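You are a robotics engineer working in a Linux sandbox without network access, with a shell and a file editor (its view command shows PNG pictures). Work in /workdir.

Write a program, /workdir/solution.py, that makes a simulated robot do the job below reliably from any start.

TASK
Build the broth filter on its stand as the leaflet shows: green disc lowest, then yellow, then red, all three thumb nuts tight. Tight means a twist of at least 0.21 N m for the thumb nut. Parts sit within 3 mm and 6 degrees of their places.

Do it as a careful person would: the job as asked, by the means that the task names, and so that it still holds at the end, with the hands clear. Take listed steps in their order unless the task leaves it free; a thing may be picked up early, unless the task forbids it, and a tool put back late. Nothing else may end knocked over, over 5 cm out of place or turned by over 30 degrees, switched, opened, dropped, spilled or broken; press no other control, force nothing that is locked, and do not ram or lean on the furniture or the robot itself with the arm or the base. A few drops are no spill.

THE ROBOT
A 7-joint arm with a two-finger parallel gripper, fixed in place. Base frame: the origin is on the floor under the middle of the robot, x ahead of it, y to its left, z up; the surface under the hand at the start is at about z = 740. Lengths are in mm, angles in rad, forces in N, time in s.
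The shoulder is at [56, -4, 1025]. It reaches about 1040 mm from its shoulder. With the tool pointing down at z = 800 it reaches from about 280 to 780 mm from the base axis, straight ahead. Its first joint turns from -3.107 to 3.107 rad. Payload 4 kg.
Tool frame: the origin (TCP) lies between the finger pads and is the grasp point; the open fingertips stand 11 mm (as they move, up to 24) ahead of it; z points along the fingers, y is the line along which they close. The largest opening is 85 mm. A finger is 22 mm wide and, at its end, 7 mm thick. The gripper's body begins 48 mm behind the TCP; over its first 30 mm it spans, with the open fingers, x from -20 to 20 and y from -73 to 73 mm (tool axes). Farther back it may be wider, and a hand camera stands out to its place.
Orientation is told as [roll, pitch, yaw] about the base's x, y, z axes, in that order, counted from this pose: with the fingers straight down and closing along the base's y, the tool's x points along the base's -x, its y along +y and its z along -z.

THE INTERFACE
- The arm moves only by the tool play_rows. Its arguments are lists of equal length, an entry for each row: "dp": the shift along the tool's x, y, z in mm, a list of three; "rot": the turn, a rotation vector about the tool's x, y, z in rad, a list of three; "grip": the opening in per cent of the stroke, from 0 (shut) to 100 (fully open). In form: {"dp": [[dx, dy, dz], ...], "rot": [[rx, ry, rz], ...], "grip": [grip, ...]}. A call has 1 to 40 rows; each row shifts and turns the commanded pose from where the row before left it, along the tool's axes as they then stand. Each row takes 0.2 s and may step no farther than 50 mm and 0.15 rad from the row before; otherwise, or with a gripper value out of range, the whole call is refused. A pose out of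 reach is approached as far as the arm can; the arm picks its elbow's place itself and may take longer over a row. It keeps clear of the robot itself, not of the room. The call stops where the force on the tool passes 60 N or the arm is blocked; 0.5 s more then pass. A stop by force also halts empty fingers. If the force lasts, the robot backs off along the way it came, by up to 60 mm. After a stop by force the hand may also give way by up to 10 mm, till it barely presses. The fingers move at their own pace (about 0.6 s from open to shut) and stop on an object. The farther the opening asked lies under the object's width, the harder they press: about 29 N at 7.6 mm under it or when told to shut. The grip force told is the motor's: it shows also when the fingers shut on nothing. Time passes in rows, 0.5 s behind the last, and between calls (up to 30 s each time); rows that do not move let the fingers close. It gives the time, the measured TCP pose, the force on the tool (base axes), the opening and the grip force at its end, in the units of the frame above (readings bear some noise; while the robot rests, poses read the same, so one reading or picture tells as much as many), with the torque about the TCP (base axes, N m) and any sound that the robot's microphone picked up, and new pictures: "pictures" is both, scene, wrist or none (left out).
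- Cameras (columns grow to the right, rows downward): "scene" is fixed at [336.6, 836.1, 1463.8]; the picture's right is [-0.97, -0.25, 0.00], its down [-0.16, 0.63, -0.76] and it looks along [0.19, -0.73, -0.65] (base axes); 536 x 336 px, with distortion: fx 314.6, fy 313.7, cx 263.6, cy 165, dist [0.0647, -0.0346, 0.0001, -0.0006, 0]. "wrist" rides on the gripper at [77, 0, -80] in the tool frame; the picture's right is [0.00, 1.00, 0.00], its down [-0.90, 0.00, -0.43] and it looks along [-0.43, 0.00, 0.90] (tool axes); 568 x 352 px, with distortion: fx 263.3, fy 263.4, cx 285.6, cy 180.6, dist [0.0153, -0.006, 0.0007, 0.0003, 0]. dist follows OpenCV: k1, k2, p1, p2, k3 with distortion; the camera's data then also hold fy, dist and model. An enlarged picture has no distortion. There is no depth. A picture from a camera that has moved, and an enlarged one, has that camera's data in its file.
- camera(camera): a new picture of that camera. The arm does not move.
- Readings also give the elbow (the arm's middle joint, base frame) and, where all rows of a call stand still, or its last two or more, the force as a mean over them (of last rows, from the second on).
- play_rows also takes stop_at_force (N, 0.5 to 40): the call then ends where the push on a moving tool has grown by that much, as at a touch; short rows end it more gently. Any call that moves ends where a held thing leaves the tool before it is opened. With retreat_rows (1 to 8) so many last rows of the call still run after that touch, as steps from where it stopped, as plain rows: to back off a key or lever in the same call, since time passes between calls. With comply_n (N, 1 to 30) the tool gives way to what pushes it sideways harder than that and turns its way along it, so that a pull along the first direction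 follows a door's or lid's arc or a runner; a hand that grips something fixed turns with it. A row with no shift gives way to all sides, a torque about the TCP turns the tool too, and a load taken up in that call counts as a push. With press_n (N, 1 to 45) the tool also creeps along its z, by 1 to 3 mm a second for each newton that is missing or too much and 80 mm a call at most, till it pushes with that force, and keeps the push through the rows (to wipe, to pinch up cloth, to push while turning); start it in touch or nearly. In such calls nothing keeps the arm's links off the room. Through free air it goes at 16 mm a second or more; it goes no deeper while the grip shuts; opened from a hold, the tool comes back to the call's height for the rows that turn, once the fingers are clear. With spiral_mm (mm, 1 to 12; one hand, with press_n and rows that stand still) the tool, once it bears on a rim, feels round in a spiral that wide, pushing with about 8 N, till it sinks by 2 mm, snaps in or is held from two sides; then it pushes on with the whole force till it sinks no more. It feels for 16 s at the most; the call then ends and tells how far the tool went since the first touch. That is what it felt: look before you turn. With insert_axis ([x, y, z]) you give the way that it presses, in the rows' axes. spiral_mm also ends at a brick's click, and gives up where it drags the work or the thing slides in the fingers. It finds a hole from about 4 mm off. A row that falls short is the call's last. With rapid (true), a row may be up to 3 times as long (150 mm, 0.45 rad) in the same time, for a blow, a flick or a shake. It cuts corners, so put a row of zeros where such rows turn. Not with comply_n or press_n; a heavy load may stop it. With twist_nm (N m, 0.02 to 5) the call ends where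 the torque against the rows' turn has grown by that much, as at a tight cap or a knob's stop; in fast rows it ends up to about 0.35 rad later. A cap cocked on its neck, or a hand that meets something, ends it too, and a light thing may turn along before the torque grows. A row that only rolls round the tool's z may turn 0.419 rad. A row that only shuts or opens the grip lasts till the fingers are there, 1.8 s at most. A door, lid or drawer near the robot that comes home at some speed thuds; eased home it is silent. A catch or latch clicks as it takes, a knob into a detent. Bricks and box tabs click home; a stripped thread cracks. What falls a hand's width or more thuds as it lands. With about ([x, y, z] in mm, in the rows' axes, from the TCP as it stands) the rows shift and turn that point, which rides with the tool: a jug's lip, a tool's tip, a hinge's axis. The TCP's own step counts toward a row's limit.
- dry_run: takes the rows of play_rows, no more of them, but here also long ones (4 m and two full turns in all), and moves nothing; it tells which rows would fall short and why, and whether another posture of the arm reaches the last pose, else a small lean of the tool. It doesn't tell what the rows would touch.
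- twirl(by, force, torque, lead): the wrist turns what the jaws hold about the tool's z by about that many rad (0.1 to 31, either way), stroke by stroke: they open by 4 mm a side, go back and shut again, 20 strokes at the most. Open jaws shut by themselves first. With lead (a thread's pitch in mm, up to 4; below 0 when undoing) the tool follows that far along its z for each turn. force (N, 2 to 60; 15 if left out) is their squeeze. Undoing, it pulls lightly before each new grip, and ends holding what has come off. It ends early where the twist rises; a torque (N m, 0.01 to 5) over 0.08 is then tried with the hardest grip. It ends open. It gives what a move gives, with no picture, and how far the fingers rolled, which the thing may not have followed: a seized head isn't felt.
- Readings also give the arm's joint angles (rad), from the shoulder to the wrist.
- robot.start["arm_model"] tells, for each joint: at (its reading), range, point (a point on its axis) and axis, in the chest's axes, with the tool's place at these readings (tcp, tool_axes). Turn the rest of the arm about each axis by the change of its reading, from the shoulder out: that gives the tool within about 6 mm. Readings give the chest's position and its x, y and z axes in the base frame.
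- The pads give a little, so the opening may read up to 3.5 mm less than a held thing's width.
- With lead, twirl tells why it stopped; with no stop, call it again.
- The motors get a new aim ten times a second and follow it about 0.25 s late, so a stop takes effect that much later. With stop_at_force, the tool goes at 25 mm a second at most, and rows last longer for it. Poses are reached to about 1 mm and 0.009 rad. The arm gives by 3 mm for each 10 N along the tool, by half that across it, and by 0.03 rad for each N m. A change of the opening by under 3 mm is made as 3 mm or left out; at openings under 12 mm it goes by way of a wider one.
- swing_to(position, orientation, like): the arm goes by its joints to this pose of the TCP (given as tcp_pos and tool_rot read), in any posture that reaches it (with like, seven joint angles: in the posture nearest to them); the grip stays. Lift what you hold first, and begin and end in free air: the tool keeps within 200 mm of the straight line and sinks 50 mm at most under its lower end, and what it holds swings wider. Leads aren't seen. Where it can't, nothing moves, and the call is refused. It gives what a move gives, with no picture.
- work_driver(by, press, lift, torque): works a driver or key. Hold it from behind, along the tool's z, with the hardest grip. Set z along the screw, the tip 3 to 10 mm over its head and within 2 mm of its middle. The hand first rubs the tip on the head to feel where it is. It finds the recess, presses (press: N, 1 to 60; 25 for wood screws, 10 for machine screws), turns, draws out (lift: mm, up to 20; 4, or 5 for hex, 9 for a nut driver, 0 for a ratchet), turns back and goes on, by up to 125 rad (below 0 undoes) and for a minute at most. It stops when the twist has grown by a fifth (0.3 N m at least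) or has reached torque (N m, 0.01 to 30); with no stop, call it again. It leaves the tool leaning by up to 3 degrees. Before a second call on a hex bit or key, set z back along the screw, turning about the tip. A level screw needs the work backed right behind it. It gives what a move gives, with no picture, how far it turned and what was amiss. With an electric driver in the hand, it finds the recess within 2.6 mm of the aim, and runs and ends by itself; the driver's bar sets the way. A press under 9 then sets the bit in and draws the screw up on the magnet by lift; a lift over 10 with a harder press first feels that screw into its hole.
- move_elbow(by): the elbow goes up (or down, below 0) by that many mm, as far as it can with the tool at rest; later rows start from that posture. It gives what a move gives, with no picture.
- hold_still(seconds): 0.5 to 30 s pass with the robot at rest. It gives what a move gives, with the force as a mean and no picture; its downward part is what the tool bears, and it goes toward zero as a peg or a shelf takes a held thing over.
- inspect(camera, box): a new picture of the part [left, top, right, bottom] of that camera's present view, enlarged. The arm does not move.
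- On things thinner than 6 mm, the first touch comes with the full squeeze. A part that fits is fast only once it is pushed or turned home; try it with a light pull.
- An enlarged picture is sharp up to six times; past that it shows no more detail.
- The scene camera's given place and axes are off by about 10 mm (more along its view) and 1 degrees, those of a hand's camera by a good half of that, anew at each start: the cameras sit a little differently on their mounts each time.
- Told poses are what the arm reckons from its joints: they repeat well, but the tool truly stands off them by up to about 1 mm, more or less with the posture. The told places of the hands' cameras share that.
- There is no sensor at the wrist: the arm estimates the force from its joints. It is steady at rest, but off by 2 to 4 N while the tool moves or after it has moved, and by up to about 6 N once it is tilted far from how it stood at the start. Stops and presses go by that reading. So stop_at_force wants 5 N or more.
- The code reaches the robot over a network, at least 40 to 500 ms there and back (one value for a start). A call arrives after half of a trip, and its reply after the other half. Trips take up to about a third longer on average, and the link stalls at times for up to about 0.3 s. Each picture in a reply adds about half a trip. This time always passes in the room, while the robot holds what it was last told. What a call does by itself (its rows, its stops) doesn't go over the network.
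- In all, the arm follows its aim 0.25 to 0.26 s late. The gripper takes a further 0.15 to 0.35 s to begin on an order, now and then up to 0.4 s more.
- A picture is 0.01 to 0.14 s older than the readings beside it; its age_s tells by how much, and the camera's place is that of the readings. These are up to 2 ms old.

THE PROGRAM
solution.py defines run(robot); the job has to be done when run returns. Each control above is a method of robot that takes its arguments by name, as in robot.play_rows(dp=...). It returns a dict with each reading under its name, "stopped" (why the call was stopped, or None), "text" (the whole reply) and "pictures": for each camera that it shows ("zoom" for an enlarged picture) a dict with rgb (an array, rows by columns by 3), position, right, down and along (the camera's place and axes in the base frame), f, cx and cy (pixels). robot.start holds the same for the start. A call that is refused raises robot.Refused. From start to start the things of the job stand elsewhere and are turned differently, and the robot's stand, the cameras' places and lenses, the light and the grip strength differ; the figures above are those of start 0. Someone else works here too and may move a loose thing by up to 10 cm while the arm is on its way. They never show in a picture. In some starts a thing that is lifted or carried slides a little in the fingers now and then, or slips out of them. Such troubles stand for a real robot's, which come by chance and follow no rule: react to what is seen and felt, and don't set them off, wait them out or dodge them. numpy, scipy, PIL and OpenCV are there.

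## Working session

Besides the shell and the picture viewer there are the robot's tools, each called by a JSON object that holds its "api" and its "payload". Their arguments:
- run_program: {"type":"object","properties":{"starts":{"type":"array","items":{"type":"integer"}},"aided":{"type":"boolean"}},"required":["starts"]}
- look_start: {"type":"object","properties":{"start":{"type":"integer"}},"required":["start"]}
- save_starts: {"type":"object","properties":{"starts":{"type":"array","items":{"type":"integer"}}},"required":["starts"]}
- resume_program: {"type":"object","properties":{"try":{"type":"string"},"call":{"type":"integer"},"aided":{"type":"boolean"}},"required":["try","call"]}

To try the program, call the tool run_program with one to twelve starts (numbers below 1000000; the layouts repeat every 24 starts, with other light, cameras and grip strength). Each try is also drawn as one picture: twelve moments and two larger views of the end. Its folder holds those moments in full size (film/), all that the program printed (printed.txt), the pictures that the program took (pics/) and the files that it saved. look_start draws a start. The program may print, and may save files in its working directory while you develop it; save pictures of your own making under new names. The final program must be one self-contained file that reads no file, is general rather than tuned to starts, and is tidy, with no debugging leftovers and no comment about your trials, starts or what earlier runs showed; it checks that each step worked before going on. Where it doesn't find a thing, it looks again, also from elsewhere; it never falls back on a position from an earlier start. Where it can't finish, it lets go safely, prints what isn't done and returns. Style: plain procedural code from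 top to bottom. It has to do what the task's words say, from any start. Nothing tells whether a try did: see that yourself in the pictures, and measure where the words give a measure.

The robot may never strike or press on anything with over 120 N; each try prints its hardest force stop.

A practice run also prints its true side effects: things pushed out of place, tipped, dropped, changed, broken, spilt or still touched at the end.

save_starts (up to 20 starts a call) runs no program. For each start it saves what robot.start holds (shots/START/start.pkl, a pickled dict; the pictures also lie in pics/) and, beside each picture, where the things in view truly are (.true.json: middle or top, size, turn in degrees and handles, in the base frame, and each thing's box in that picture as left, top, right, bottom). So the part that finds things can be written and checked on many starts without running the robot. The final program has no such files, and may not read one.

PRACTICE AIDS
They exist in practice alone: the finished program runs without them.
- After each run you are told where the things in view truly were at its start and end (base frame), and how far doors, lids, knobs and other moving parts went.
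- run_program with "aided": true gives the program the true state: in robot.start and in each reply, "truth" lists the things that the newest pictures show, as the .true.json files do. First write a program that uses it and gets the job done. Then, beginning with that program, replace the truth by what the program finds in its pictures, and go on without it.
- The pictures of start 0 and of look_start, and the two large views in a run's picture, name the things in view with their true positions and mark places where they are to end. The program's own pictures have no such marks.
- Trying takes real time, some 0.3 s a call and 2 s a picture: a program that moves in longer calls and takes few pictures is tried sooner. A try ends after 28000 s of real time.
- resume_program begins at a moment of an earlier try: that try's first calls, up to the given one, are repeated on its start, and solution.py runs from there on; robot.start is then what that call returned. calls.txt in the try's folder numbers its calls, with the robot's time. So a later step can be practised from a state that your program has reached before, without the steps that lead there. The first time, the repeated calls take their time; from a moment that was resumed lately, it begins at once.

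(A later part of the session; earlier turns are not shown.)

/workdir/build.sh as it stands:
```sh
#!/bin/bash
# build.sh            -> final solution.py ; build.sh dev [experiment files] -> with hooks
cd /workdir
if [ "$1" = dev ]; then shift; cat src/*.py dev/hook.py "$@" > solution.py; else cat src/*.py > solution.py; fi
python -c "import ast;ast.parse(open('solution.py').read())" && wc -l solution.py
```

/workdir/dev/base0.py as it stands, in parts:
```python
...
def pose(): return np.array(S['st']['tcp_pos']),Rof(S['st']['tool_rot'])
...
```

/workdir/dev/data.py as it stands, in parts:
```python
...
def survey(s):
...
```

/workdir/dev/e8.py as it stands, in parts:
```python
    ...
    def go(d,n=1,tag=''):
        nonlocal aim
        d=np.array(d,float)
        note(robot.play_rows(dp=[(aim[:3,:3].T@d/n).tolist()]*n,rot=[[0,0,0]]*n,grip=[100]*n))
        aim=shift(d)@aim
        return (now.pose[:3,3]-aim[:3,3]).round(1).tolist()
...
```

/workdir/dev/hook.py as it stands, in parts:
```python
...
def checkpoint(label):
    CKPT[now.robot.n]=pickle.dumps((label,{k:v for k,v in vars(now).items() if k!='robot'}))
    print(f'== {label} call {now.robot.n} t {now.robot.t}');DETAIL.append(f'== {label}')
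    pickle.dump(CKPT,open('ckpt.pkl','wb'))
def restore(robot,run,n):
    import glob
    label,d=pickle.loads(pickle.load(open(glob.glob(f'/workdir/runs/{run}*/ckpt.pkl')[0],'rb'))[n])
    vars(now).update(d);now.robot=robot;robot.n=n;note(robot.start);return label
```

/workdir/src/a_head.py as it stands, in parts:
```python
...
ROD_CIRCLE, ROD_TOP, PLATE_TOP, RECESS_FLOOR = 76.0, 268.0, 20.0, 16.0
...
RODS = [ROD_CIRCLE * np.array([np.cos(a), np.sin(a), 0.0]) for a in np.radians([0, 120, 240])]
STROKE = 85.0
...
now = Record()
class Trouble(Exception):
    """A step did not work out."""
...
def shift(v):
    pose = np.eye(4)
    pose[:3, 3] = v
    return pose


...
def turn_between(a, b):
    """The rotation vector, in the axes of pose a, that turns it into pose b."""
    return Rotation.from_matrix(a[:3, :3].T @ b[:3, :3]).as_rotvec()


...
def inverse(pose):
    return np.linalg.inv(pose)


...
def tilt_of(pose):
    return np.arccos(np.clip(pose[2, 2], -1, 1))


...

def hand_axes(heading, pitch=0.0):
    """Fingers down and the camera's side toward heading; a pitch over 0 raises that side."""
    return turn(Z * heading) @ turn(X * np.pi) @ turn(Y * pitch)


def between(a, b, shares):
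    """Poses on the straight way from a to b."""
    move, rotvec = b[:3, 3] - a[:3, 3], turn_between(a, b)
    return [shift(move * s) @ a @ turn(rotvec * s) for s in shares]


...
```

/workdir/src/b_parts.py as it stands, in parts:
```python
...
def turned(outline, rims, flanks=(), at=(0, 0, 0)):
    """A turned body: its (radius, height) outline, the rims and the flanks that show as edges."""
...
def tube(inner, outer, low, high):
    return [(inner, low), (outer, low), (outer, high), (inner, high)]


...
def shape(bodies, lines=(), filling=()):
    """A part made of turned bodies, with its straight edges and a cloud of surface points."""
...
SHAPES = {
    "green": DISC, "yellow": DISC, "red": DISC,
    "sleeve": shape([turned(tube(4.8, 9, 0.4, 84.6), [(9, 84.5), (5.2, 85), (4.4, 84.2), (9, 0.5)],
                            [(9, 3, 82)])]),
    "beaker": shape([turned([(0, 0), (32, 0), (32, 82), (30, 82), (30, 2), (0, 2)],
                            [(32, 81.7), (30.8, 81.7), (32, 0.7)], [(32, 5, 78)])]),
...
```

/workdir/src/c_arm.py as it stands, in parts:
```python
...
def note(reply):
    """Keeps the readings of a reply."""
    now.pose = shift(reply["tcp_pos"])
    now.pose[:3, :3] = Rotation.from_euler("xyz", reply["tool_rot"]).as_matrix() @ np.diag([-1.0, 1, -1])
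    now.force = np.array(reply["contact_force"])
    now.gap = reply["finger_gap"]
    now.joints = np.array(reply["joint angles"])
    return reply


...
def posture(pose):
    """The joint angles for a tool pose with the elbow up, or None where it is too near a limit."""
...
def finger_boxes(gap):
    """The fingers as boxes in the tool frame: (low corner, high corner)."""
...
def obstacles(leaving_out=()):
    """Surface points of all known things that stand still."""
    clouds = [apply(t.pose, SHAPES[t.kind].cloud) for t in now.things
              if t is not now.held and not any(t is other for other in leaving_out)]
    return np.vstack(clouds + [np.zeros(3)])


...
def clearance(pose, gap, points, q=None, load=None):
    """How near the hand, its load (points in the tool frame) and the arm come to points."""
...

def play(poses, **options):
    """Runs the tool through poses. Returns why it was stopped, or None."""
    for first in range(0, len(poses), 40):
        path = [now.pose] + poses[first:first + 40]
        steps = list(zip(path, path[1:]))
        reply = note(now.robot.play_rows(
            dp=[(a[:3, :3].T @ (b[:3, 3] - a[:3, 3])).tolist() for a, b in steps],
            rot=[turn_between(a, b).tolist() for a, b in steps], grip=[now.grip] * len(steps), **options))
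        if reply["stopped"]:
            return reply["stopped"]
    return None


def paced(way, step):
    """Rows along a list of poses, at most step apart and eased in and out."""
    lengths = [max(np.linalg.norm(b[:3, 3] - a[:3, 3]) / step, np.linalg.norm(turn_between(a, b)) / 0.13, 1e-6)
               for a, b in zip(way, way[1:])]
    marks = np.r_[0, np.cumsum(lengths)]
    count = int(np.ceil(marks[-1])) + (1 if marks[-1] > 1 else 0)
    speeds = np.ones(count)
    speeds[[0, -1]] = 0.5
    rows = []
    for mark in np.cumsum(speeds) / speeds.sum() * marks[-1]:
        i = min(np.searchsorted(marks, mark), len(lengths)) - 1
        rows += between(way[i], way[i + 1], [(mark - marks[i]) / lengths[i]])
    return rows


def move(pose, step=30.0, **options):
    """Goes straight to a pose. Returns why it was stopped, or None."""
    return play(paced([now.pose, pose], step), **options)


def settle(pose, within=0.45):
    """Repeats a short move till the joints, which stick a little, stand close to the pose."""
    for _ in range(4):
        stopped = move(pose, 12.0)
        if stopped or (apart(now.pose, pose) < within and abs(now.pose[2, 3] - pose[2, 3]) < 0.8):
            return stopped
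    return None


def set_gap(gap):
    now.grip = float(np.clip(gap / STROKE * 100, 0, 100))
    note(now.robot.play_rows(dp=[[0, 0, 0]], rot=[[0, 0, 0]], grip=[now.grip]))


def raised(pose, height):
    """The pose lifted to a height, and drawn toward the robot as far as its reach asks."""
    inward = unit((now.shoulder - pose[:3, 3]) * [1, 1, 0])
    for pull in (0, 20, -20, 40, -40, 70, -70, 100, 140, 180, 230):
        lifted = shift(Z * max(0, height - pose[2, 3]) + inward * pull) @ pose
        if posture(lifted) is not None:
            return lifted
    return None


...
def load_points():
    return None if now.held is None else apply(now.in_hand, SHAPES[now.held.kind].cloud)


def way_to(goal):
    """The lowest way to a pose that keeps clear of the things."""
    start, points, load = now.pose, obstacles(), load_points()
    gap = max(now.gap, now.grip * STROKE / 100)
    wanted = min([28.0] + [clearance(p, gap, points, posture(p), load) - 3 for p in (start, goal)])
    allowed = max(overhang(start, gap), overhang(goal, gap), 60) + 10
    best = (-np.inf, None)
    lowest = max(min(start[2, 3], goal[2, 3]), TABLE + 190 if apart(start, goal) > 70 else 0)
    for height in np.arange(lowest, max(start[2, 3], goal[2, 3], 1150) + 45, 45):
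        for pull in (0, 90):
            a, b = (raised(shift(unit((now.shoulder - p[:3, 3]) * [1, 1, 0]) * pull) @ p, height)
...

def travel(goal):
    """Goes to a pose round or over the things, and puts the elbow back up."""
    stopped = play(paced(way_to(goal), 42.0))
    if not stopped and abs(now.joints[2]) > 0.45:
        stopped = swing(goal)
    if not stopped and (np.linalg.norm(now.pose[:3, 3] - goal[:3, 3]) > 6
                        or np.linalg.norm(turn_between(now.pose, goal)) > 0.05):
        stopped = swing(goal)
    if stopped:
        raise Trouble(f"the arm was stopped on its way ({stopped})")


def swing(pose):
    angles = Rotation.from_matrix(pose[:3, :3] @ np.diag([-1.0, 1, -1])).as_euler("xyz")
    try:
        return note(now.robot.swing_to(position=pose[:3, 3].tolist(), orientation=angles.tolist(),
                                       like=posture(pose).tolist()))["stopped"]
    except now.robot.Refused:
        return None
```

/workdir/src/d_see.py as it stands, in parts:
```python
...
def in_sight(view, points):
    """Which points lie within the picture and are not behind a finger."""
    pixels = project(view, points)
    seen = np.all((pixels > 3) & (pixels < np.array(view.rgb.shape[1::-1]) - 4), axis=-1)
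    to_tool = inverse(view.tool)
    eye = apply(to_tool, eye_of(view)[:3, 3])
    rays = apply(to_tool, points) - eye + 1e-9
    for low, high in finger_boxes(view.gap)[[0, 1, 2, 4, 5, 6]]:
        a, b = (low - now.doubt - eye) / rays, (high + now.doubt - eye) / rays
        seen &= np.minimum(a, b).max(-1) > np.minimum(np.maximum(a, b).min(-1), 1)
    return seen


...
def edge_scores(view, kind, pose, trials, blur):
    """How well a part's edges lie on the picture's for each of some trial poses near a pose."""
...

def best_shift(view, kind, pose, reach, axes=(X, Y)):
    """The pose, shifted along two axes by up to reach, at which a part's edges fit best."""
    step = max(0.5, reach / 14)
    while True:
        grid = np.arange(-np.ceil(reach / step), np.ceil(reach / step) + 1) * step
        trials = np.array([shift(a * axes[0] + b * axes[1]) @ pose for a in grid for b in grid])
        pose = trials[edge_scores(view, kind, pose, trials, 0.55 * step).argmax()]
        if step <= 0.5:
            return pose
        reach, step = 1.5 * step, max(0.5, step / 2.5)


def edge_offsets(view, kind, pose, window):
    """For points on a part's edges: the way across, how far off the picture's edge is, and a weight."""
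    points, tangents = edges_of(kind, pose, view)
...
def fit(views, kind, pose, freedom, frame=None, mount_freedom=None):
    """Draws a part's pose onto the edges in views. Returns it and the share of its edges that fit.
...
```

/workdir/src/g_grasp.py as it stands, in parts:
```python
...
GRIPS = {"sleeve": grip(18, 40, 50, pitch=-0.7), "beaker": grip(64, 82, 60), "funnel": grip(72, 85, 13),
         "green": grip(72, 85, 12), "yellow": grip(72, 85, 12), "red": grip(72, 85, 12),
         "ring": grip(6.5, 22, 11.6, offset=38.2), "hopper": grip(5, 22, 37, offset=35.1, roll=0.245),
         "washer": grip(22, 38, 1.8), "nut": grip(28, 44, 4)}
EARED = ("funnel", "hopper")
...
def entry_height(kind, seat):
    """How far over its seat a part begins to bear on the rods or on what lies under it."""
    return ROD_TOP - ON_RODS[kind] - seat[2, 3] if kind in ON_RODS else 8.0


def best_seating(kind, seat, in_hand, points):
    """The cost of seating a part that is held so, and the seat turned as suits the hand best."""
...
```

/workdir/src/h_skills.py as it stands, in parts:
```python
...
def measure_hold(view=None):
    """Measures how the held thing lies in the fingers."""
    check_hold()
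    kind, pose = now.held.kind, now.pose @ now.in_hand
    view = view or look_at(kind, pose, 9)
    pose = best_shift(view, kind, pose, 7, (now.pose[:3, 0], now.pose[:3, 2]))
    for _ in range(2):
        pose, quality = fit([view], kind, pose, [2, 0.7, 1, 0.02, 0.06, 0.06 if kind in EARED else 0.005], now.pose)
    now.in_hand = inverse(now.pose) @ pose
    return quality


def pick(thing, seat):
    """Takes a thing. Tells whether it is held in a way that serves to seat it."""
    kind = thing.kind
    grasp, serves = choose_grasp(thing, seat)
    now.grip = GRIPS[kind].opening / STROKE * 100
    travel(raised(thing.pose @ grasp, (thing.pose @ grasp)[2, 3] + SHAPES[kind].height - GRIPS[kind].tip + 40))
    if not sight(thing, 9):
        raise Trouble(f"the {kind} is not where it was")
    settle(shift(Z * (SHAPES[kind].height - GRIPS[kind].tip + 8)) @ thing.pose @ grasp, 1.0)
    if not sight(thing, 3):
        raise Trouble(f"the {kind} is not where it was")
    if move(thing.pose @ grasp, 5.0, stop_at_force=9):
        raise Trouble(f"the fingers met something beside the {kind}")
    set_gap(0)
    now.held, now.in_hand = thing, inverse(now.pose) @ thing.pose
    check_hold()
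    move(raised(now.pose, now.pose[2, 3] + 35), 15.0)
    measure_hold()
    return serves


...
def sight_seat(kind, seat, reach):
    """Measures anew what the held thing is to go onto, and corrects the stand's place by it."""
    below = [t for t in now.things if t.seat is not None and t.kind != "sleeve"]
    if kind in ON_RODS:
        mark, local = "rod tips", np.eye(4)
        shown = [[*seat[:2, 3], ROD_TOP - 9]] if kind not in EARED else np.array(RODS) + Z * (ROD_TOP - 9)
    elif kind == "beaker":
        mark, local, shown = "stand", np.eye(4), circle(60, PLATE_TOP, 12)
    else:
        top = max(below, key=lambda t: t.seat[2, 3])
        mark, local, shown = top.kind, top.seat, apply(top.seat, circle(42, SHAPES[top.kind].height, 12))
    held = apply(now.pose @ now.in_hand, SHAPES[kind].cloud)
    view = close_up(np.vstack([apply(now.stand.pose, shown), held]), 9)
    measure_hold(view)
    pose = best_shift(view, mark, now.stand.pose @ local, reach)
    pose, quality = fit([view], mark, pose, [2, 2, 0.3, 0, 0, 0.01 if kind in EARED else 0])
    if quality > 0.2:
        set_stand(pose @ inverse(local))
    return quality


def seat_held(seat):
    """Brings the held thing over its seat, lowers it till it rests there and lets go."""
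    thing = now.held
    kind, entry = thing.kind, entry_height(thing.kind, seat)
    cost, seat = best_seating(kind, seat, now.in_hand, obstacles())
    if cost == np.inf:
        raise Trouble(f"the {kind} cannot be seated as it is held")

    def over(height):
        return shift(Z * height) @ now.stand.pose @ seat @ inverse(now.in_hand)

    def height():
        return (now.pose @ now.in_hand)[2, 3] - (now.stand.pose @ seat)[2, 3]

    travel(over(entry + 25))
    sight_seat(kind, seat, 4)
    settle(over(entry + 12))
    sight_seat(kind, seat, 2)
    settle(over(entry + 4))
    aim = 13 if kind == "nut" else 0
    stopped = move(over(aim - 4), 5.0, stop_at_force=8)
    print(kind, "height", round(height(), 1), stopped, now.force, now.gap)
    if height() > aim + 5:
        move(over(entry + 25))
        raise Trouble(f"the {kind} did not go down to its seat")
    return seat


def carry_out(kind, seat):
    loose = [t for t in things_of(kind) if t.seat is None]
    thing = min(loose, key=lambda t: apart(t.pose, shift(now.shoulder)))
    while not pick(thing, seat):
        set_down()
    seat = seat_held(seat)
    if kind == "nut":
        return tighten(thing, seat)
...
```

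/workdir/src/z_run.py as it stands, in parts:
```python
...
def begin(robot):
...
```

{"api": "resume_program", "payload": {"try": "012_start0", "call": 29}}

```text
start 0: the program ran to its end; ended at 129 s after 53 calls; force stops 0; side effects: none; picture: runs/015_start0/film.png
truly, at the start (base frame, mm): filter stand middle [581.0, 57.0, 874.0], turned -178.0 degrees; steel beaker middle [401.0, 19.0, 781.0], turned 17.0 degrees; funnel plate middle [416.0, -136.0, 753.0], turned -86.0 degrees; seal ring middle [370.0, 211.0, 749.0], turned 172.0 degrees; fine filter disc middle [498.0, 454.0, 753.0], turned -90.0 degrees; seal ring middle [510.0, 344.0, 749.0], turned -98.0 degrees; medium filter disc middle [486.0, 243.0, 753.0], turned -90.0 degrees; seal ring middle [394.0, 429.0, 749.0], turned -101.0 degrees; coarse filter disc middle [644.0, 214.0, 753.0], turned -175.0 degrees; seal ring middle [666.0, 464.0, 749.0], turned -105.0 degrees; filter hopper middle [611.0, -128.0, 769.0], turned -87.0 degrees; long sleeve middle [401.0, -345.0, 794.0], turned -96.0 degrees; thick washer middle [516.0, -463.0, 744.0], turned 78.0 degrees; long sleeve middle [455.0, -351.0, 794.0], turned -96.0 degrees; thick washer middle [392.0, -419.0, 744.0], turned -171.0 degrees; long sleeve middle [510.0, -357.0, 794.0], turned -96.0 degrees
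truly, at the end (base frame, mm): filter stand middle [581.0, 57.0, 874.0], turned -178.0 degrees; steel beaker middle [401.0, 19.0, 781.0], turned 17.0 degrees; funnel plate middle [416.0, -136.0, 753.0], turned -86.0 degrees; seal ring middle [370.0, 211.0, 749.0], turned 172.0 degrees; fine filter disc middle [498.0, 454.0, 753.0], turned -90.0 degrees; seal ring middle [510.0, 344.0, 749.0], turned -98.0 degrees; medium filter disc middle [486.0, 243.0, 753.0], turned -90.0 degrees; seal ring middle [394.0, 429.0, 749.0], turned -101.0 degrees; coarse filter disc middle [644.0, 214.0, 753.0], turned -175.0 degrees; seal ring middle [666.0, 464.0, 749.0], turned -105.0 degrees; filter hopper middle [611.0, -128.0, 769.0], turned -87.0 degrees; long sleeve middle [401.0, -345.0, 794.0], turned -96.0 degrees; thick washer middle [516.0, -463.0, 744.0], turned 78.0 degrees; long sleeve middle [455.0, -351.0, 794.0], turned -96.0 degrees; thick washer middle [392.0, -419.0, 744.0], turned -171.0 degrees; long sleeve middle [510.0, -357.0, 794.0], turned -96.0 degrees
swing [-0.3  0.   0.3] [ 5.6 -0.  -0.5]
still [[-0.3, 0.0, 0.4], [-0.3, 0.0, 0.4], [-0.3, 0.0, 0.3]]
+x.5 [[0.1, 0.3, 0.3], [-0.4, 0.2, 0.3], [0.4, -0.6, 0.3], [-0.2, -0.5, 0.2], [0.1, -0.2, 0.3]]
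-x.5 [[0.3, -0.4, 0.3], [0.9, -0.3, 0.0], [0.2, -0.5, 0.2], [-0.4, 0.3, 0.2], [0.1, 0.2, 0.1]]
+y.5 [[0.1, -0.3, 0.1], [-0.2, 0.4, 0.1], [-0.2, -0.3, 0.1], [0.5, 0.5, -0.1], [0.5, -0.1, -0.1]]
-y.5 [[0.5, 0.4, -0.1], [-0.3, -0.5, 0.2], [-0.2, 0.2, 0.3], [-0.1, -0.4, 0.1], [-0.1, 0.2, 0.1]]
down8 [[0.3, 0.2, -0.6], [0.0, 0.1, -0.1], [-0.2, 0.3, -0.6], [0.2, 0.3, -0.1], [-0.1, 0.2, -1.0]]
still [[0.3, 0.1, -0.4], [0.3, 0.1, -0.4]]
up8 [[0.1, 0.1, -0.5], [-0.3, 0.2, 0.0], [0.2, 0.2, 0.1], [0.0, 0.3, 0.0], [-0.3, 0.2, 0.1]]
y5 [[-0.2, -0.5, 0.4], [-0.3, 0.2, 0.3], [-0.1, -0.3, 0.3], [0.0, 0.0, 0.2], [-0.5, -0.3, 0.1], [-0.3, 0.0, 0.1]]
still [[-0.3, 0.2, 0.1], [-0.3, 0.2, 0.2]]
x5 [[0.5, 0.1, -0.5], [-0.4, 0.1, -0.4], [0.0, 0.1, 0.0], [0.2, 0.3, 0.0], [-0.1, 0.0, 0.5], [0.2, -0.1, -0.1]]
still [[0.3, -0.2, -0.1], [0.3, -0.2, -0.1]]
cpu 0 calls 54
```

```bash
cd /workdir && python - <<'E'
import re
def sub(f,a,b,n=1):
    s=open(f).read();assert a in s,(f,a);open(f,'w').write(s.replace(a,b) if n==0 else s.replace(a,b,n))
f='src/c_arm.py'
s=open(f).read()
i=s.index('def play(');j=s.index('def paced(')
s=s[:i]+'''def play(poses, **options):
    """Runs the tool through poses. Returns why it was stopped, or None."""
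    for first in range(0, len(poses), 40):
        path = [now.aim] + poses[first:first + 40]
        steps = list(zip(path, path[1:]))
        reply = note(now.robot.play_rows(
            dp=[(a[:3, :3].T @ (b[:3, 3] - a[:3, 3])).tolist() for a, b in steps],
            rot=[turn_between(a, b).tolist() for a, b in steps], grip=[now.grip] * len(steps), **options))
        if reply["stopped"]:
            return reply["stopped"]
        if is_near(now.pose, path[-1], 2.5):
            now.aim = between(path[-1], now.pose, [0.25])[0]
    return None


'''+s[j:]
i=s.index('def settle(');j=s.index('def raised(')
s=s[:i]+'''def set_gap(gap):
    now.grip = float(np.clip(gap / STROKE * 100, 0, 100))
    play([now.aim])


'''+s[j:]
s=s.replace('''    now.force = np.array''','''    now.aim = now.pose
    now.force = np.array''')
s=s.replace('"""Keeps the readings of a reply."""','"""Keeps the readings of a reply. The aim is the pose that the motors were last told."""')
s=s.replace('paced([now.pose, pose], step)','paced([now.aim, pose], step)').replace('start, points, load = now.pose,','start, points, load = now.aim,')
i=s.index('def travel(');j=s.index('def swing(')
s=s[:i]+'''def travel(goal):
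    """Goes to a pose round or over the things, and puts the elbow back up."""
    stopped = play(paced(way_to(goal), 42.0))
    if not stopped and abs(now.joints[2]) > 0.3:
        stopped = note(now.robot.move_elbow(by=300))["stopped"] or move(goal)
    if not stopped and not is_near(now.pose, goal, 8):
        stopped = swing(goal)
    if stopped:
        raise Trouble(f"the arm was stopped on its way ({stopped})")


'''+s[j:]
open(f,'w').write(s)
sub('src/a_head.py','def hand_axes(','''def is_near(a, b, within):
    """Whether two poses agree within so many mm, and in their turn within as many hundredths of a rad."""
    return max(np.linalg.norm(a[:3, 3] - b[:3, 3]), 100 * np.linalg.norm(turn_between(a, b))) < within


def hand_axes(''')
sub('src/d_see.py','''    for low, high in finger_boxes(view.gap)[[0, 1, 2, 4, 5, 6]]:
''','''    boxes = finger_boxes(view.gap)
    boxes[2, 0, 1], boxes[6, 1, 1] = boxes[0, 0, 1], boxes[4, 1, 1]
    for low, high in boxes[[0, 1, 2, 4, 5, 6]]:
''')
f='src/b_parts.py'
s=open(f).read()
i=s.index('    "rod tips"');j=s.index('}\nNEEDED')
s=s[:i]+'''    "rods": shape([turned(tube(0, 4, ROD_TOP - 90, ROD_TOP), [(3, ROD_TOP), (4, ROD_TOP - 19)],
                          [(4, ROD_TOP - 18, ROD_TOP - 2), (4, ROD_TOP - 80, ROD_TOP - 20)], at=rod) for rod in RODS]),
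'''+s[j:]
open(f,'w').write(s)
f='src/h_skills.py'
sub(f,'"rod tips"','"rods"')
sub(f,'settle(shift(Z * (SHAPES[kind].height - GRIPS[kind].tip + 8)) @ thing.pose @ grasp, 1.0)','move(shift(Z * (SHAPES[kind].height - GRIPS[kind].tip + 8)) @ thing.pose @ grasp)')
sub(f,'settle(over(entry + 12))','move(over(entry + 12))')
sub(f,'    settle(over(entry + 4))\n','    move(over(entry + 4))\n')
sub(f,'np.array(RODS) + Z * (ROD_TOP - 9)','np.array(RODS) + Z * (ROD_TOP - 9)')
sub(f,'[[*seat[:2, 3], ROD_TOP - 9]] if kind not in EARED else np.array(RODS) + Z * (ROD_TOP - 9)','np.vstack([np.array(RODS) + Z * h for h in (ROD_TOP, ROD_TOP - 25)])')
E
cat > dev/e7.py <<'E'

RESUME=None
LAST=5
def tr(name,near):
    L=[t for t in now.robot.last or [] if name in t['name']]
    L=sorted(L,key=lambda t:np.linalg.norm(np.array(t['centre'])-near))[:1]
    return [(t['centre'],t['foot_top_z'],t['tilt']) for t in L]
NAME=dict(green='fine',yellow='medium',red='coarse')
def experiment(robot):
    global FITPRINT
    FITPRINT=False;first=0
    np.set_printoptions(precision=1,suppress=True)
    if RESUME: first=restore(robot,*RESUME)
    else: begin(robot);survey();print('stand',now.stand.pose[:3,3],np.degrees(tilt_of(now.stand.pose)).round(2),len(now.things))
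    FITPRINT=True
    for i,(kind,seat) in enumerate(steps()):
        if first<=i<LAST:
            checkpoint(i);carry_out(kind,seat);p=(now.stand.pose@seat)[:3,3]
            print('  want',p,'true',tr(NAME.get(kind,kind),p))
    checkpoint(LAST)
E
./build.sh dev dev/e7.py
```

```text
1299 solution.py
```

{"api": "run_program", "payload": {"starts": [0], "aided": true}}

```text
start 0: the program ran to its end; ended at 134 s after 59 calls; force stops 0; side effects: bf sleeve0 is still touched; picture: runs/016_start0/film.png
truly, at the start (base frame, mm): filter stand middle [581.0, 57.0, 874.0], turned -178.0 degrees; steel beaker middle [401.0, 19.0, 781.0], turned 17.0 degrees; funnel plate middle [416.0, -136.0, 753.0], turned -86.0 degrees; seal ring middle [370.0, 211.0, 749.0], turned 172.0 degrees; fine filter disc middle [498.0, 454.0, 753.0], turned -90.0 degrees; seal ring middle [510.0, 344.0, 749.0], turned -98.0 degrees; medium filter disc middle [486.0, 243.0, 753.0], turned -90.0 degrees; seal ring middle [394.0, 429.0, 749.0], turned -101.0 degrees; coarse filter disc middle [644.0, 214.0, 753.0], turned -175.0 degrees; seal ring middle [666.0, 464.0, 749.0], turned -105.0 degrees; filter hopper middle [611.0, -128.0, 769.0], turned -87.0 degrees; long sleeve middle [401.0, -345.0, 794.0], turned -96.0 degrees; thick washer middle [516.0, -463.0, 744.0], turned 78.0 degrees; long sleeve middle [455.0, -351.0, 794.0], turned -96.0 degrees; thick washer middle [392.0, -419.0, 744.0], turned -171.0 degrees; long sleeve middle [510.0, -357.0, 794.0], turned -96.0 degrees
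truly, at the end (base frame, mm): filter stand middle [580.0, 56.0, 874.0], turned -177.0 degrees; steel beaker middle [401.0, 19.0, 781.0], turned 17.0 degrees; funnel plate middle [416.0, -136.0, 753.0], turned -86.0 degrees; seal ring middle [370.0, 211.0, 749.0], turned 172.0 degrees; fine filter disc middle [498.0, 454.0, 753.0], turned -90.0 degrees; seal ring middle [510.0, 344.0, 749.0], turned -98.0 degrees; medium filter disc middle [486.0, 243.0, 753.0], turned -90.0 degrees; seal ring middle [394.0, 429.0, 749.0], turned -101.0 degrees; coarse filter disc middle [644.0, 214.0, 753.0], turned -175.0 degrees; seal ring middle [666.0, 464.0, 749.0], turned -105.0 degrees; filter hopper middle [611.0, -128.0, 769.0], turned -87.0 degrees; long sleeve middle [586.0, -8.0, 1077.0], turned 86.0 degrees; long sleeve middle [455.0, -351.0, 794.0], turned -96.0 degrees; long sleeve middle [510.0, -357.0, 794.0], turned -96.0 degrees; thumb nut middle [336.0, -256.0, 748.0], turned -101.0 degrees; thumb nut middle [439.0, -285.0, 760.0], turned -134.0 degrees
stand [579.8  70.9 740.9] 0.2 21
== 0 call 40 t 89.8
sleeve height 59.4 stopped in row 40: the force on the tool changed by as much as was asked; the commanded pose now lies on the row's line, as far along as the tool got [-2.8  2.6 -0.4] 17.5
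Trouble('the sleeve did not go down to its seat') ['run:1266', 'experiment:1297', 'carry_out:1185', 'seat_held:1176']
cpu 37 calls 60
```

```bash
cd /workdir && sed -n '/== 0/,$p' runs/016_start0/detail.txt | cut -c1-200; python dev/ov.py 016_start0 2 1.4 | head -1
```

```text
== 0
   #41 t102.1 play_rows n15  p[402.5, -338.8, 900.8] F[-3.2, -1.6, -0.8] g40.9 q3=0.52 
   #42 t103.4 move_elbow n0 {'by': 300} p[403.1, -339.2, 900.8] F[-2.9, -1.2, -1.3] g40.9 q3=0.295 out of reach, approached as far as the arm can: row 1
   #43 t104.2 play_rows n1  p[401.6, -338.3, 902.0] F[-3.0, -2.0, -1.0] g40.9 q3=0.297 
   fit#44 sleeve q0.45 e0.53 at [402.1, -345.1, 751.4] moved [-0.1, -0.2, -0.0] turn [0.0, 0.0, 0.0]
   #45 t105.6 play_rows n3  p[401.6, -339.4, 869.1] F[-3.4, -1.3, 0.4] g40.3 q3=0.346 
   fit#46 sleeve q0.45 e0.50 at [402.1, -345.2, 751.4] moved [-0.0, -0.2, 0.0] turn [0.0, 0.0, 0.0]
   #47 t108.3 play_rows n10 {'stop_at_force': 9} p[402.1, -339.3, 827.5] F[-2.9, -0.9, -0.4] g40.9 q3=0.417 
   #48 t109.7 play_rows n1  p[402.1, -339.2, 827.3] F[-3.1, -0.5, -0.1] g17.5 q3=0.417 mean force: [-3.04, -0.72, -0.2]
   #49 t111.1 play_rows n4  p[401.9, -339.5, 863.2] F[-2.4, -1.1, -2.3] g17.5 q3=0.351 
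   fit#50 sleeve q0.40 e0.50 at [402.3, -352.5, 786.9] moved [0.3, 1.2, -0.1] turn [1.1, -0.1, 0.1]
   fit#50 sleeve q0.40 e0.53 at [402.4, -351.4, 786.9] moved [0.1, 1.1, 0.0] turn [0.9, 0.0, -0.0]
   #51 t118.4 play_rows n31  p[583.9, -20.4, 1110.6] F[-1.5, 0.5, 1.0] g17.5 q3=0.401 
   #52 t119.3 move_elbow n0 {'by': 300} p[584.0, -20.2, 1110.7] F[-2.4, 1.2, 0.5] g17.5 q3=0.4 out of reach, approached as far as the arm can: row 1
   #53 t120.1 play_rows n1  p[585.3, -19.0, 1109.6] F[-2.6, 1.2, 0.3] g17.5 q3=0.4 
   fit#54 sleeve q0.37 e0.64 at [585.6, -12.2, 1033.3] moved [1.0, -0.3, 0.2] turn [0.5, 0.4, -0.4]
   fit#54 sleeve q0.45 e0.65 at [585.9, -11.9, 1033.3] moved [0.3, 0.3, 0.0] turn [-0.1, 0.2, -0.2]
   fit#54 rods q0.49 e0.46 at [579.4, 71.0, 740.1] moved [0.0, 1.7, -0.8] turn [0.0, 0.0, 0.0]
   #55 t121.2 play_rows n1  p[584.4, -12.0, 1096.9] F[-0.9, 2.2, -0.5] g17.5 q3=0.394 
   fit#56 sleeve q0.51 e0.66 at [584.1, -5.1, 1020.7] moved [-0.0, -0.8, 0.1] turn [0.5, -0.0, 0.0]
   fit#56 sleeve q0.51 e0.66 at [584.1, -5.1, 1020.7] moved [0.0, -0.0, 0.0] turn [-0.1, -0.0, 0.0]
   fit#56 rods q0.47 e0.48 at [579.5, 70.8, 739.6] moved [0.2, 0.8, -0.5] turn [0.0, 0.0, 0.0]
   #57 t122.3 play_rows n1  p[583.5, -12.5, 1088.1] F[0.7, 1.5, 0.2] g17.5 q3=0.394 
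   #58 t131.2 play_rows n40 {'stop_at_force': 8} p[583.7, -9.9, 895.3] F[-2.8, 2.6, -0.4] g17.5 q3=0.375 stopped in row 40: the force on the tool changed by as much as was asked; the commanded pose no
   #59 t133.7 play_rows n9  p[585.6, -14.1, 1110.1] F[-0.2, 1.0, -1.3] g17.5 q3=0.361 
[(0, 'star'), (4, 'came'), (8, 'came'), (10, 'came'), (14, 'came'), (18, 'came'), (20, 'came'), (24, 'came'), (28, 'came'), (32, 'insp'), (34, 'insp'), (36, 'insp'), (40, 'insp'), (44, 'insp'), (46, 'insp'), (50, 'insp'), (54, 'insp'), (56, 'insp')]
```

```bash
cd /workdir && python dev/ov.py 016_start0 2 1.4 46:sleeve 50:sleeve 54:sleeve,rods 56:sleeve,rods
```

```text
(no output)
```

View /tmp/m.png

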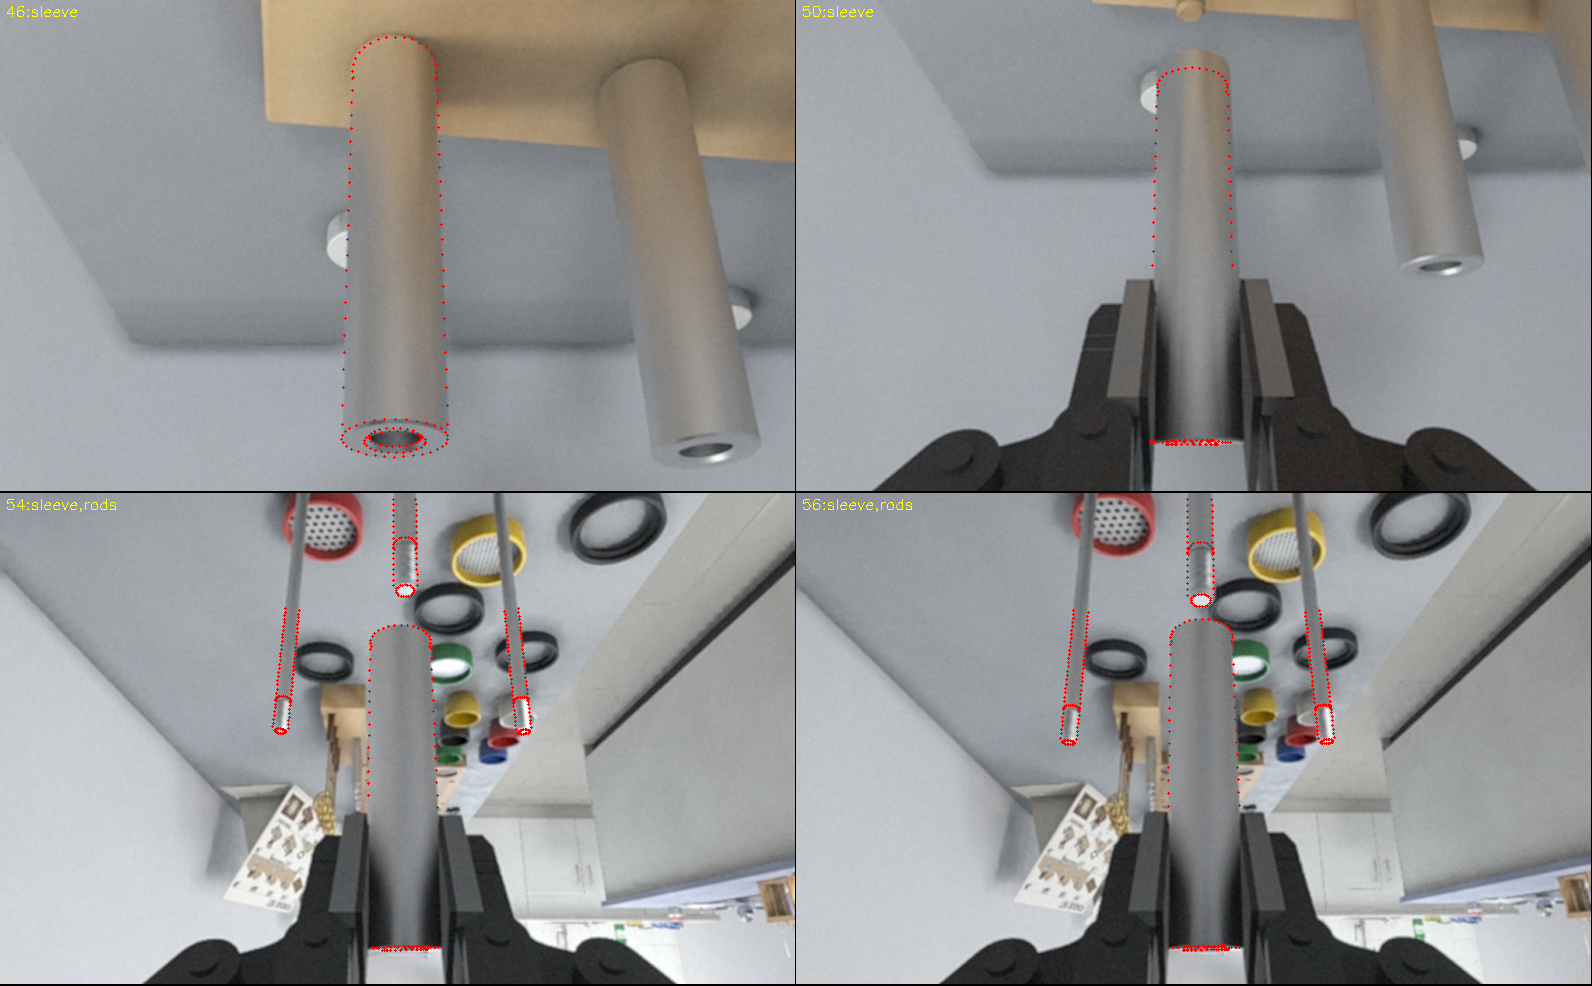

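```bash
cd /workdir && cat > dev/ed.py <<'E'
def sub(f,a,b,n=1):
    f='/workdir/src/'+f if '/' not in f else f
    s=open(f).read();assert a in s,(f,a);open(f,'w').write(s.replace(a,b) if n==0 else s.replace(a,b,n))
def redef(f,name,code):
    "replace top-level function name with code"
    import re
    f='/workdir/src/'+f if '/' not in f else f
    s=open(f).read();i=s.index('def '+name+'(')
    m=re.search(r'\n\n\n(?=\S)',s[i:]);j=i+m.start() if m else len(s.rstrip('\n'))
    code=code.strip('\n')
    open(f,'w').write(s[:i]+code+s[j:] if code else s[:i].rstrip('\n')+s[j:])
E
python - <<'E'
exec(open('/workdir/dev/ed.py').read())
redef('c_arm.py','travel','''
def travel(goal):
    """Goes to a pose round or over the things. Where there is most room, a strayed elbow is put back up."""
    way, stopped = way_to(goal), None
    if abs(now.joints[2]) > 0.4:
        points, load = obstacles(), load_points()
        room = [clearance(pose, now.gap, points, None, load) for pose in way]
        if max(room) > 45:
            i = int(np.argmax(room))
            stopped = (i and play(paced(way[:i + 1], 42.0))) or swing(way[i])
            way = [now.aim] + way[min(i + 1, len(way) - 1):]
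    stopped = stopped or play(paced(way, 42.0))
    if not stopped and not is_near(now.pose, goal, 8):
        stopped = swing(goal)
    if stopped:
        raise Trouble(f"the arm was stopped on its way ({stopped})")
''')
redef('c_arm.py','swing','''
def swing(pose):
    """Goes to a pose by the joints, with the elbow up. Returns why it was stopped, or None."""
    if posture(pose) is None:
        return None
    angles = Rotation.from_matrix(pose[:3, :3] @ np.diag([-1.0, 1, -1])).as_euler("xyz")
    try:
        reply = note(now.robot.swing_to(position=pose[:3, 3].tolist(), orientation=angles.tolist(),
                                        like=posture(pose).tolist()))
    except now.robot.Refused:
        return None
    if is_near(now.pose, pose, 2.5):
        now.aim = pose
    return reply["stopped"]
''')
redef('d_see.py','best_shift','''
def best_shift(view, kind, pose, reach, axes=(X, Y)):
    """The pose, shifted along two axes by up to reach, at which a part's edges fit best; the nearer the likelier."""
    step = max(0.5, reach / 14)
    while True:
        grid = np.arange(-np.ceil(reach / step), np.ceil(reach / step) + 1) * step
        shifts = np.array([a * axes[0] + b * axes[1] for a in grid for b in grid])
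        trials = np.array([shift(s) @ pose for s in shifts])
        scores = edge_scores(view, kind, pose, trials, 0.55 * step)
        pose = trials[(scores * (1 - 0.06 * np.linalg.norm(shifts, axis=1) / reach)).argmax()]
        if step <= 0.5:
            return pose
        reach, step = 1.5 * step, max(0.5, step / 2.5)
''')
sub('h_skills.py','''    pose = best_shift(view, kind, pose, 7,''','''    pose = fit([view], kind, pose, [0.1, 1, 0.1, 0, 0, 0], now.pose)[0]
    pose = best_shift(view, kind, pose, 7,''')
redef('h_skills.py','seat_held','''
def seat_held(seat):
    """Brings the held thing over its seat, lowers it till it rests there and lets go."""
    thing = now.held
    kind, entry = thing.kind, entry_height(thing.kind, seat)
    cost, seat = best_seating(kind, seat, now.in_hand, obstacles())
    if cost == np.inf:
        raise Trouble(f"the {kind} cannot be seated as it is held")

    def over(height):
        return now.stand.pose @ shift(Z * height) @ seat @ inverse(now.in_hand)

    def height():
        return (now.pose @ now.in_hand)[2, 3] - (now.stand.pose @ seat)[2, 3]

    travel(over(entry + 25))
    sight_seat(kind, seat, 4)
    move(over(entry + 12))
    sight_seat(kind, seat, 2)
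    move(shift(OFF) @ over(entry + 4))
    aim = 13 if kind == "nut" else 0
    stopped = move(shift(OFF) @ over(max(entry - 8, aim - 3)), 3.0, stop_at_force=8)
    print(kind, "entry", round(height() - entry, 1), bool(stopped), now.force, now.gap)
    if stopped and height() > max(aim + 3, entry - 4):
        r = note(now.robot.play_rows(dp=[[0, 0, 0]] * 2, rot=[[0, 0, 0]] * 2, grip=[0] * 2, press_n=8, spiral_mm=5,
                                     insert_axis=(-now.pose[2, :3]).tolist()))
        print("spiral", r["stopped"], round(height() - entry, 1), now.pose[:3, 3] - over(0)[:3, 3], now.force)
    if entry > 11 + aim:
        stopped = move(over(aim - 3), 5.0, stop_at_force=13)
    print(kind, "height", round(height(), 1), bool(stopped), now.force, now.gap)
    if height() > aim + 5:
        move(over(entry + 25))
        raise Trouble(f"the {kind} did not go down to its seat")
    return seat
''')
sub('/workdir/dev/e7.py','RESUME=None',"RESUME=('016_start0',40)\nOFF=np.zeros(3)")
sub('/workdir/dev/e7.py','checkpoint(i);',"checkpoint(i);OFF[:]=[0,3.5*(i==1),0];")
E
./build.sh dev dev/e7.py
```

```text
1322 solution.py
```

{"api": "resume_program", "payload": {"try": "016_start0", "call": 40, "aided": true}}

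```text
start 0: the program ran to its end; ended at 141 s after 23 calls; force stops 0; side effects: bf funnel on the floor; bf base on the floor; bf sleeve0 on the floor; bf nut0 on the floor; picture: runs/017_start0/film.png
truly, at the start (base frame, mm): filter stand middle [581.0, 57.0, 874.0], turned -178.0 degrees; steel beaker middle [401.0, 19.0, 781.0], turned 17.0 degrees; funnel plate middle [416.0, -136.0, 753.0], turned -86.0 degrees; seal ring middle [370.0, 211.0, 749.0], turned 172.0 degrees; fine filter disc middle [498.0, 454.0, 753.0], turned -90.0 degrees; seal ring middle [510.0, 344.0, 749.0], turned -98.0 degrees; medium filter disc middle [486.0, 243.0, 753.0], turned -90.0 degrees; seal ring middle [394.0, 429.0, 749.0], turned -101.0 degrees; coarse filter disc middle [644.0, 214.0, 753.0], turned -175.0 degrees; seal ring middle [666.0, 464.0, 749.0], turned -105.0 degrees; filter hopper middle [611.0, -128.0, 769.0], turned -87.0 degrees; long sleeve middle [401.0, -345.0, 794.0], turned -96.0 degrees; thick washer middle [516.0, -463.0, 744.0], turned 78.0 degrees; long sleeve middle [455.0, -351.0, 794.0], turned -96.0 degrees; thick washer middle [392.0, -419.0, 744.0], turned -171.0 degrees; long sleeve middle [510.0, -357.0, 794.0], turned -96.0 degrees
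truly, at the end (base frame, mm): funnel plate middle [209.0, -408.0, 13.0], turned 138.0 degrees; seal ring middle [370.0, 211.0, 749.0], turned 172.0 degrees; fine filter disc middle [498.0, 454.0, 753.0], turned -90.0 degrees; seal ring middle [510.0, 344.0, 749.0], turned -98.0 degrees; medium filter disc middle [486.0, 243.0, 753.0], turned -90.0 degrees; seal ring middle [394.0, 429.0, 749.0], turned -101.0 degrees; coarse filter disc middle [644.0, 214.0, 753.0], turned -175.0 degrees; seal ring middle [666.0, 464.0, 749.0], turned -105.0 degrees; filter hopper middle [592.0, -122.0, 769.0], turned -40.0 degrees; thick washer middle [516.0, -463.0, 744.0], turned 78.0 degrees; long sleeve middle [472.0, -364.0, 794.0], turned -92.0 degrees; thick washer middle [392.0, -419.0, 744.0], turned -171.0 degrees; long sleeve middle [527.0, -366.0, 794.0], turned -92.0 degrees; thick washer middle [662.0, -351.0, 744.0], turned 165.0 degrees; thumb nut middle [451.0, -298.0, 760.0], turned -130.0 degrees; thumb nut middle [630.0, -297.0, 748.0], turned -65.0 degrees
== 0 call 40 t 89.9
sleeve entry -7.9 False [-2.9  3.6  2.5] 17.5
sleeve height 2.4 False [-1.7 10.7 12.6] 17.5
  seated [ 0.3 -0.3 -0.1] 0.5 0.28
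  want [583.2  -6.  761.4] true [([583.0, -5.0, 806.0], [764.0, 849.0], 0)]
== 1 call 61 t 131.3
Trouble('the sleeve is not where it was') ['run:1288', 'experiment:1320', 'carry_out:1205', 'pick:1111']
cpu 4 calls 24
```

```bash
cd /workdir && sed -n '/#5[4-9] /,$p' runs/017_start0/detail.txt | cut -c1-200; ls runs/017_start0/film
```

```text
   fit#54 sleeve q0.50 e0.70 at [584.4, -7.2, 1021.0] moved [-0.1, 0.0, -0.0] turn [-0.0, -0.0, -0.0]
   fit#54 sleeve q0.56 e0.70 at [584.6, -6.8, 1021.0] moved [0.2, 0.4, -0.1] turn [-0.1, 0.0, -0.0]
   fit#54 sleeve q0.57 e0.70 at [584.6, -6.8, 1020.9] moved [0.0, -0.0, -0.0] turn [0.2, 0.0, -0.0]
   fit#54 rods q0.46 e0.42 at [579.3, 69.8, 741.3] moved [-0.2, -0.4, 0.2] turn [0.0, 0.0, 0.0]
   #55 t115.5 play_rows n1  p[582.1, -10.9, 1089.8] F[-1.9, 1.4, 1.5] g17.5 q3=0.202 
   #56 t117.1 play_rows n5 {'stop_at_force': 8} p[581.6, -10.1, 1078.1] F[-2.9, 3.6, 2.5] g17.5 q3=0.199 
   #57 t125.7 play_rows n40 {'stop_at_force': 13} p[581.0, -8.8, 883.5] F[-2.2, 8.4, 4.6] g17.5 q3=0.098 
   #58 t128.3 play_rows n10 {'stop_at_force': 13} p[581.0, -8.5, 840.4] F[-1.7, 10.7, 12.6] g17.5 q3=0.072 
   #59 t129.9 play_rows n1  p[581.0, -8.5, 840.4] F[-0.8, 2.3, 2.1] g31.7 q3=0.072 mean force: [-0.58, 2.85, 2.2]
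   #60 t131.3 play_rows n4  p[581.3, -14.0, 890.0] F[-1.3, 0.7, 0.1] g31.7 q3=0.108 
   fit#61 sleeve q0.28 e0.25 at [583.0, -5.7, 761.3] moved [-0.2, 0.4, -0.1] turn [0.2, 0.4, -0.0]
== 1
   #62 t140.7 play_rows n36  p[455.1, -345.3, 900.5] F[-3.4, -1.0, -1.0] g40.3 q3=0.01 heard: thud, thud, thud, thud
   fit#63 sleeve q0.15 e0.16 at [454.1, -345.6, 751.3] moved [-0.1, 0.5, -0.0] turn [0.0, 0.0, 0.0]
00_0s.png
01_14s.png
02_22s.png
03_34s.png
04_40s.png
05_76s.png
06_81s.png
07_95s.png
08_100s.png
09_113s.png
10_126s.png
11_141s.png
```

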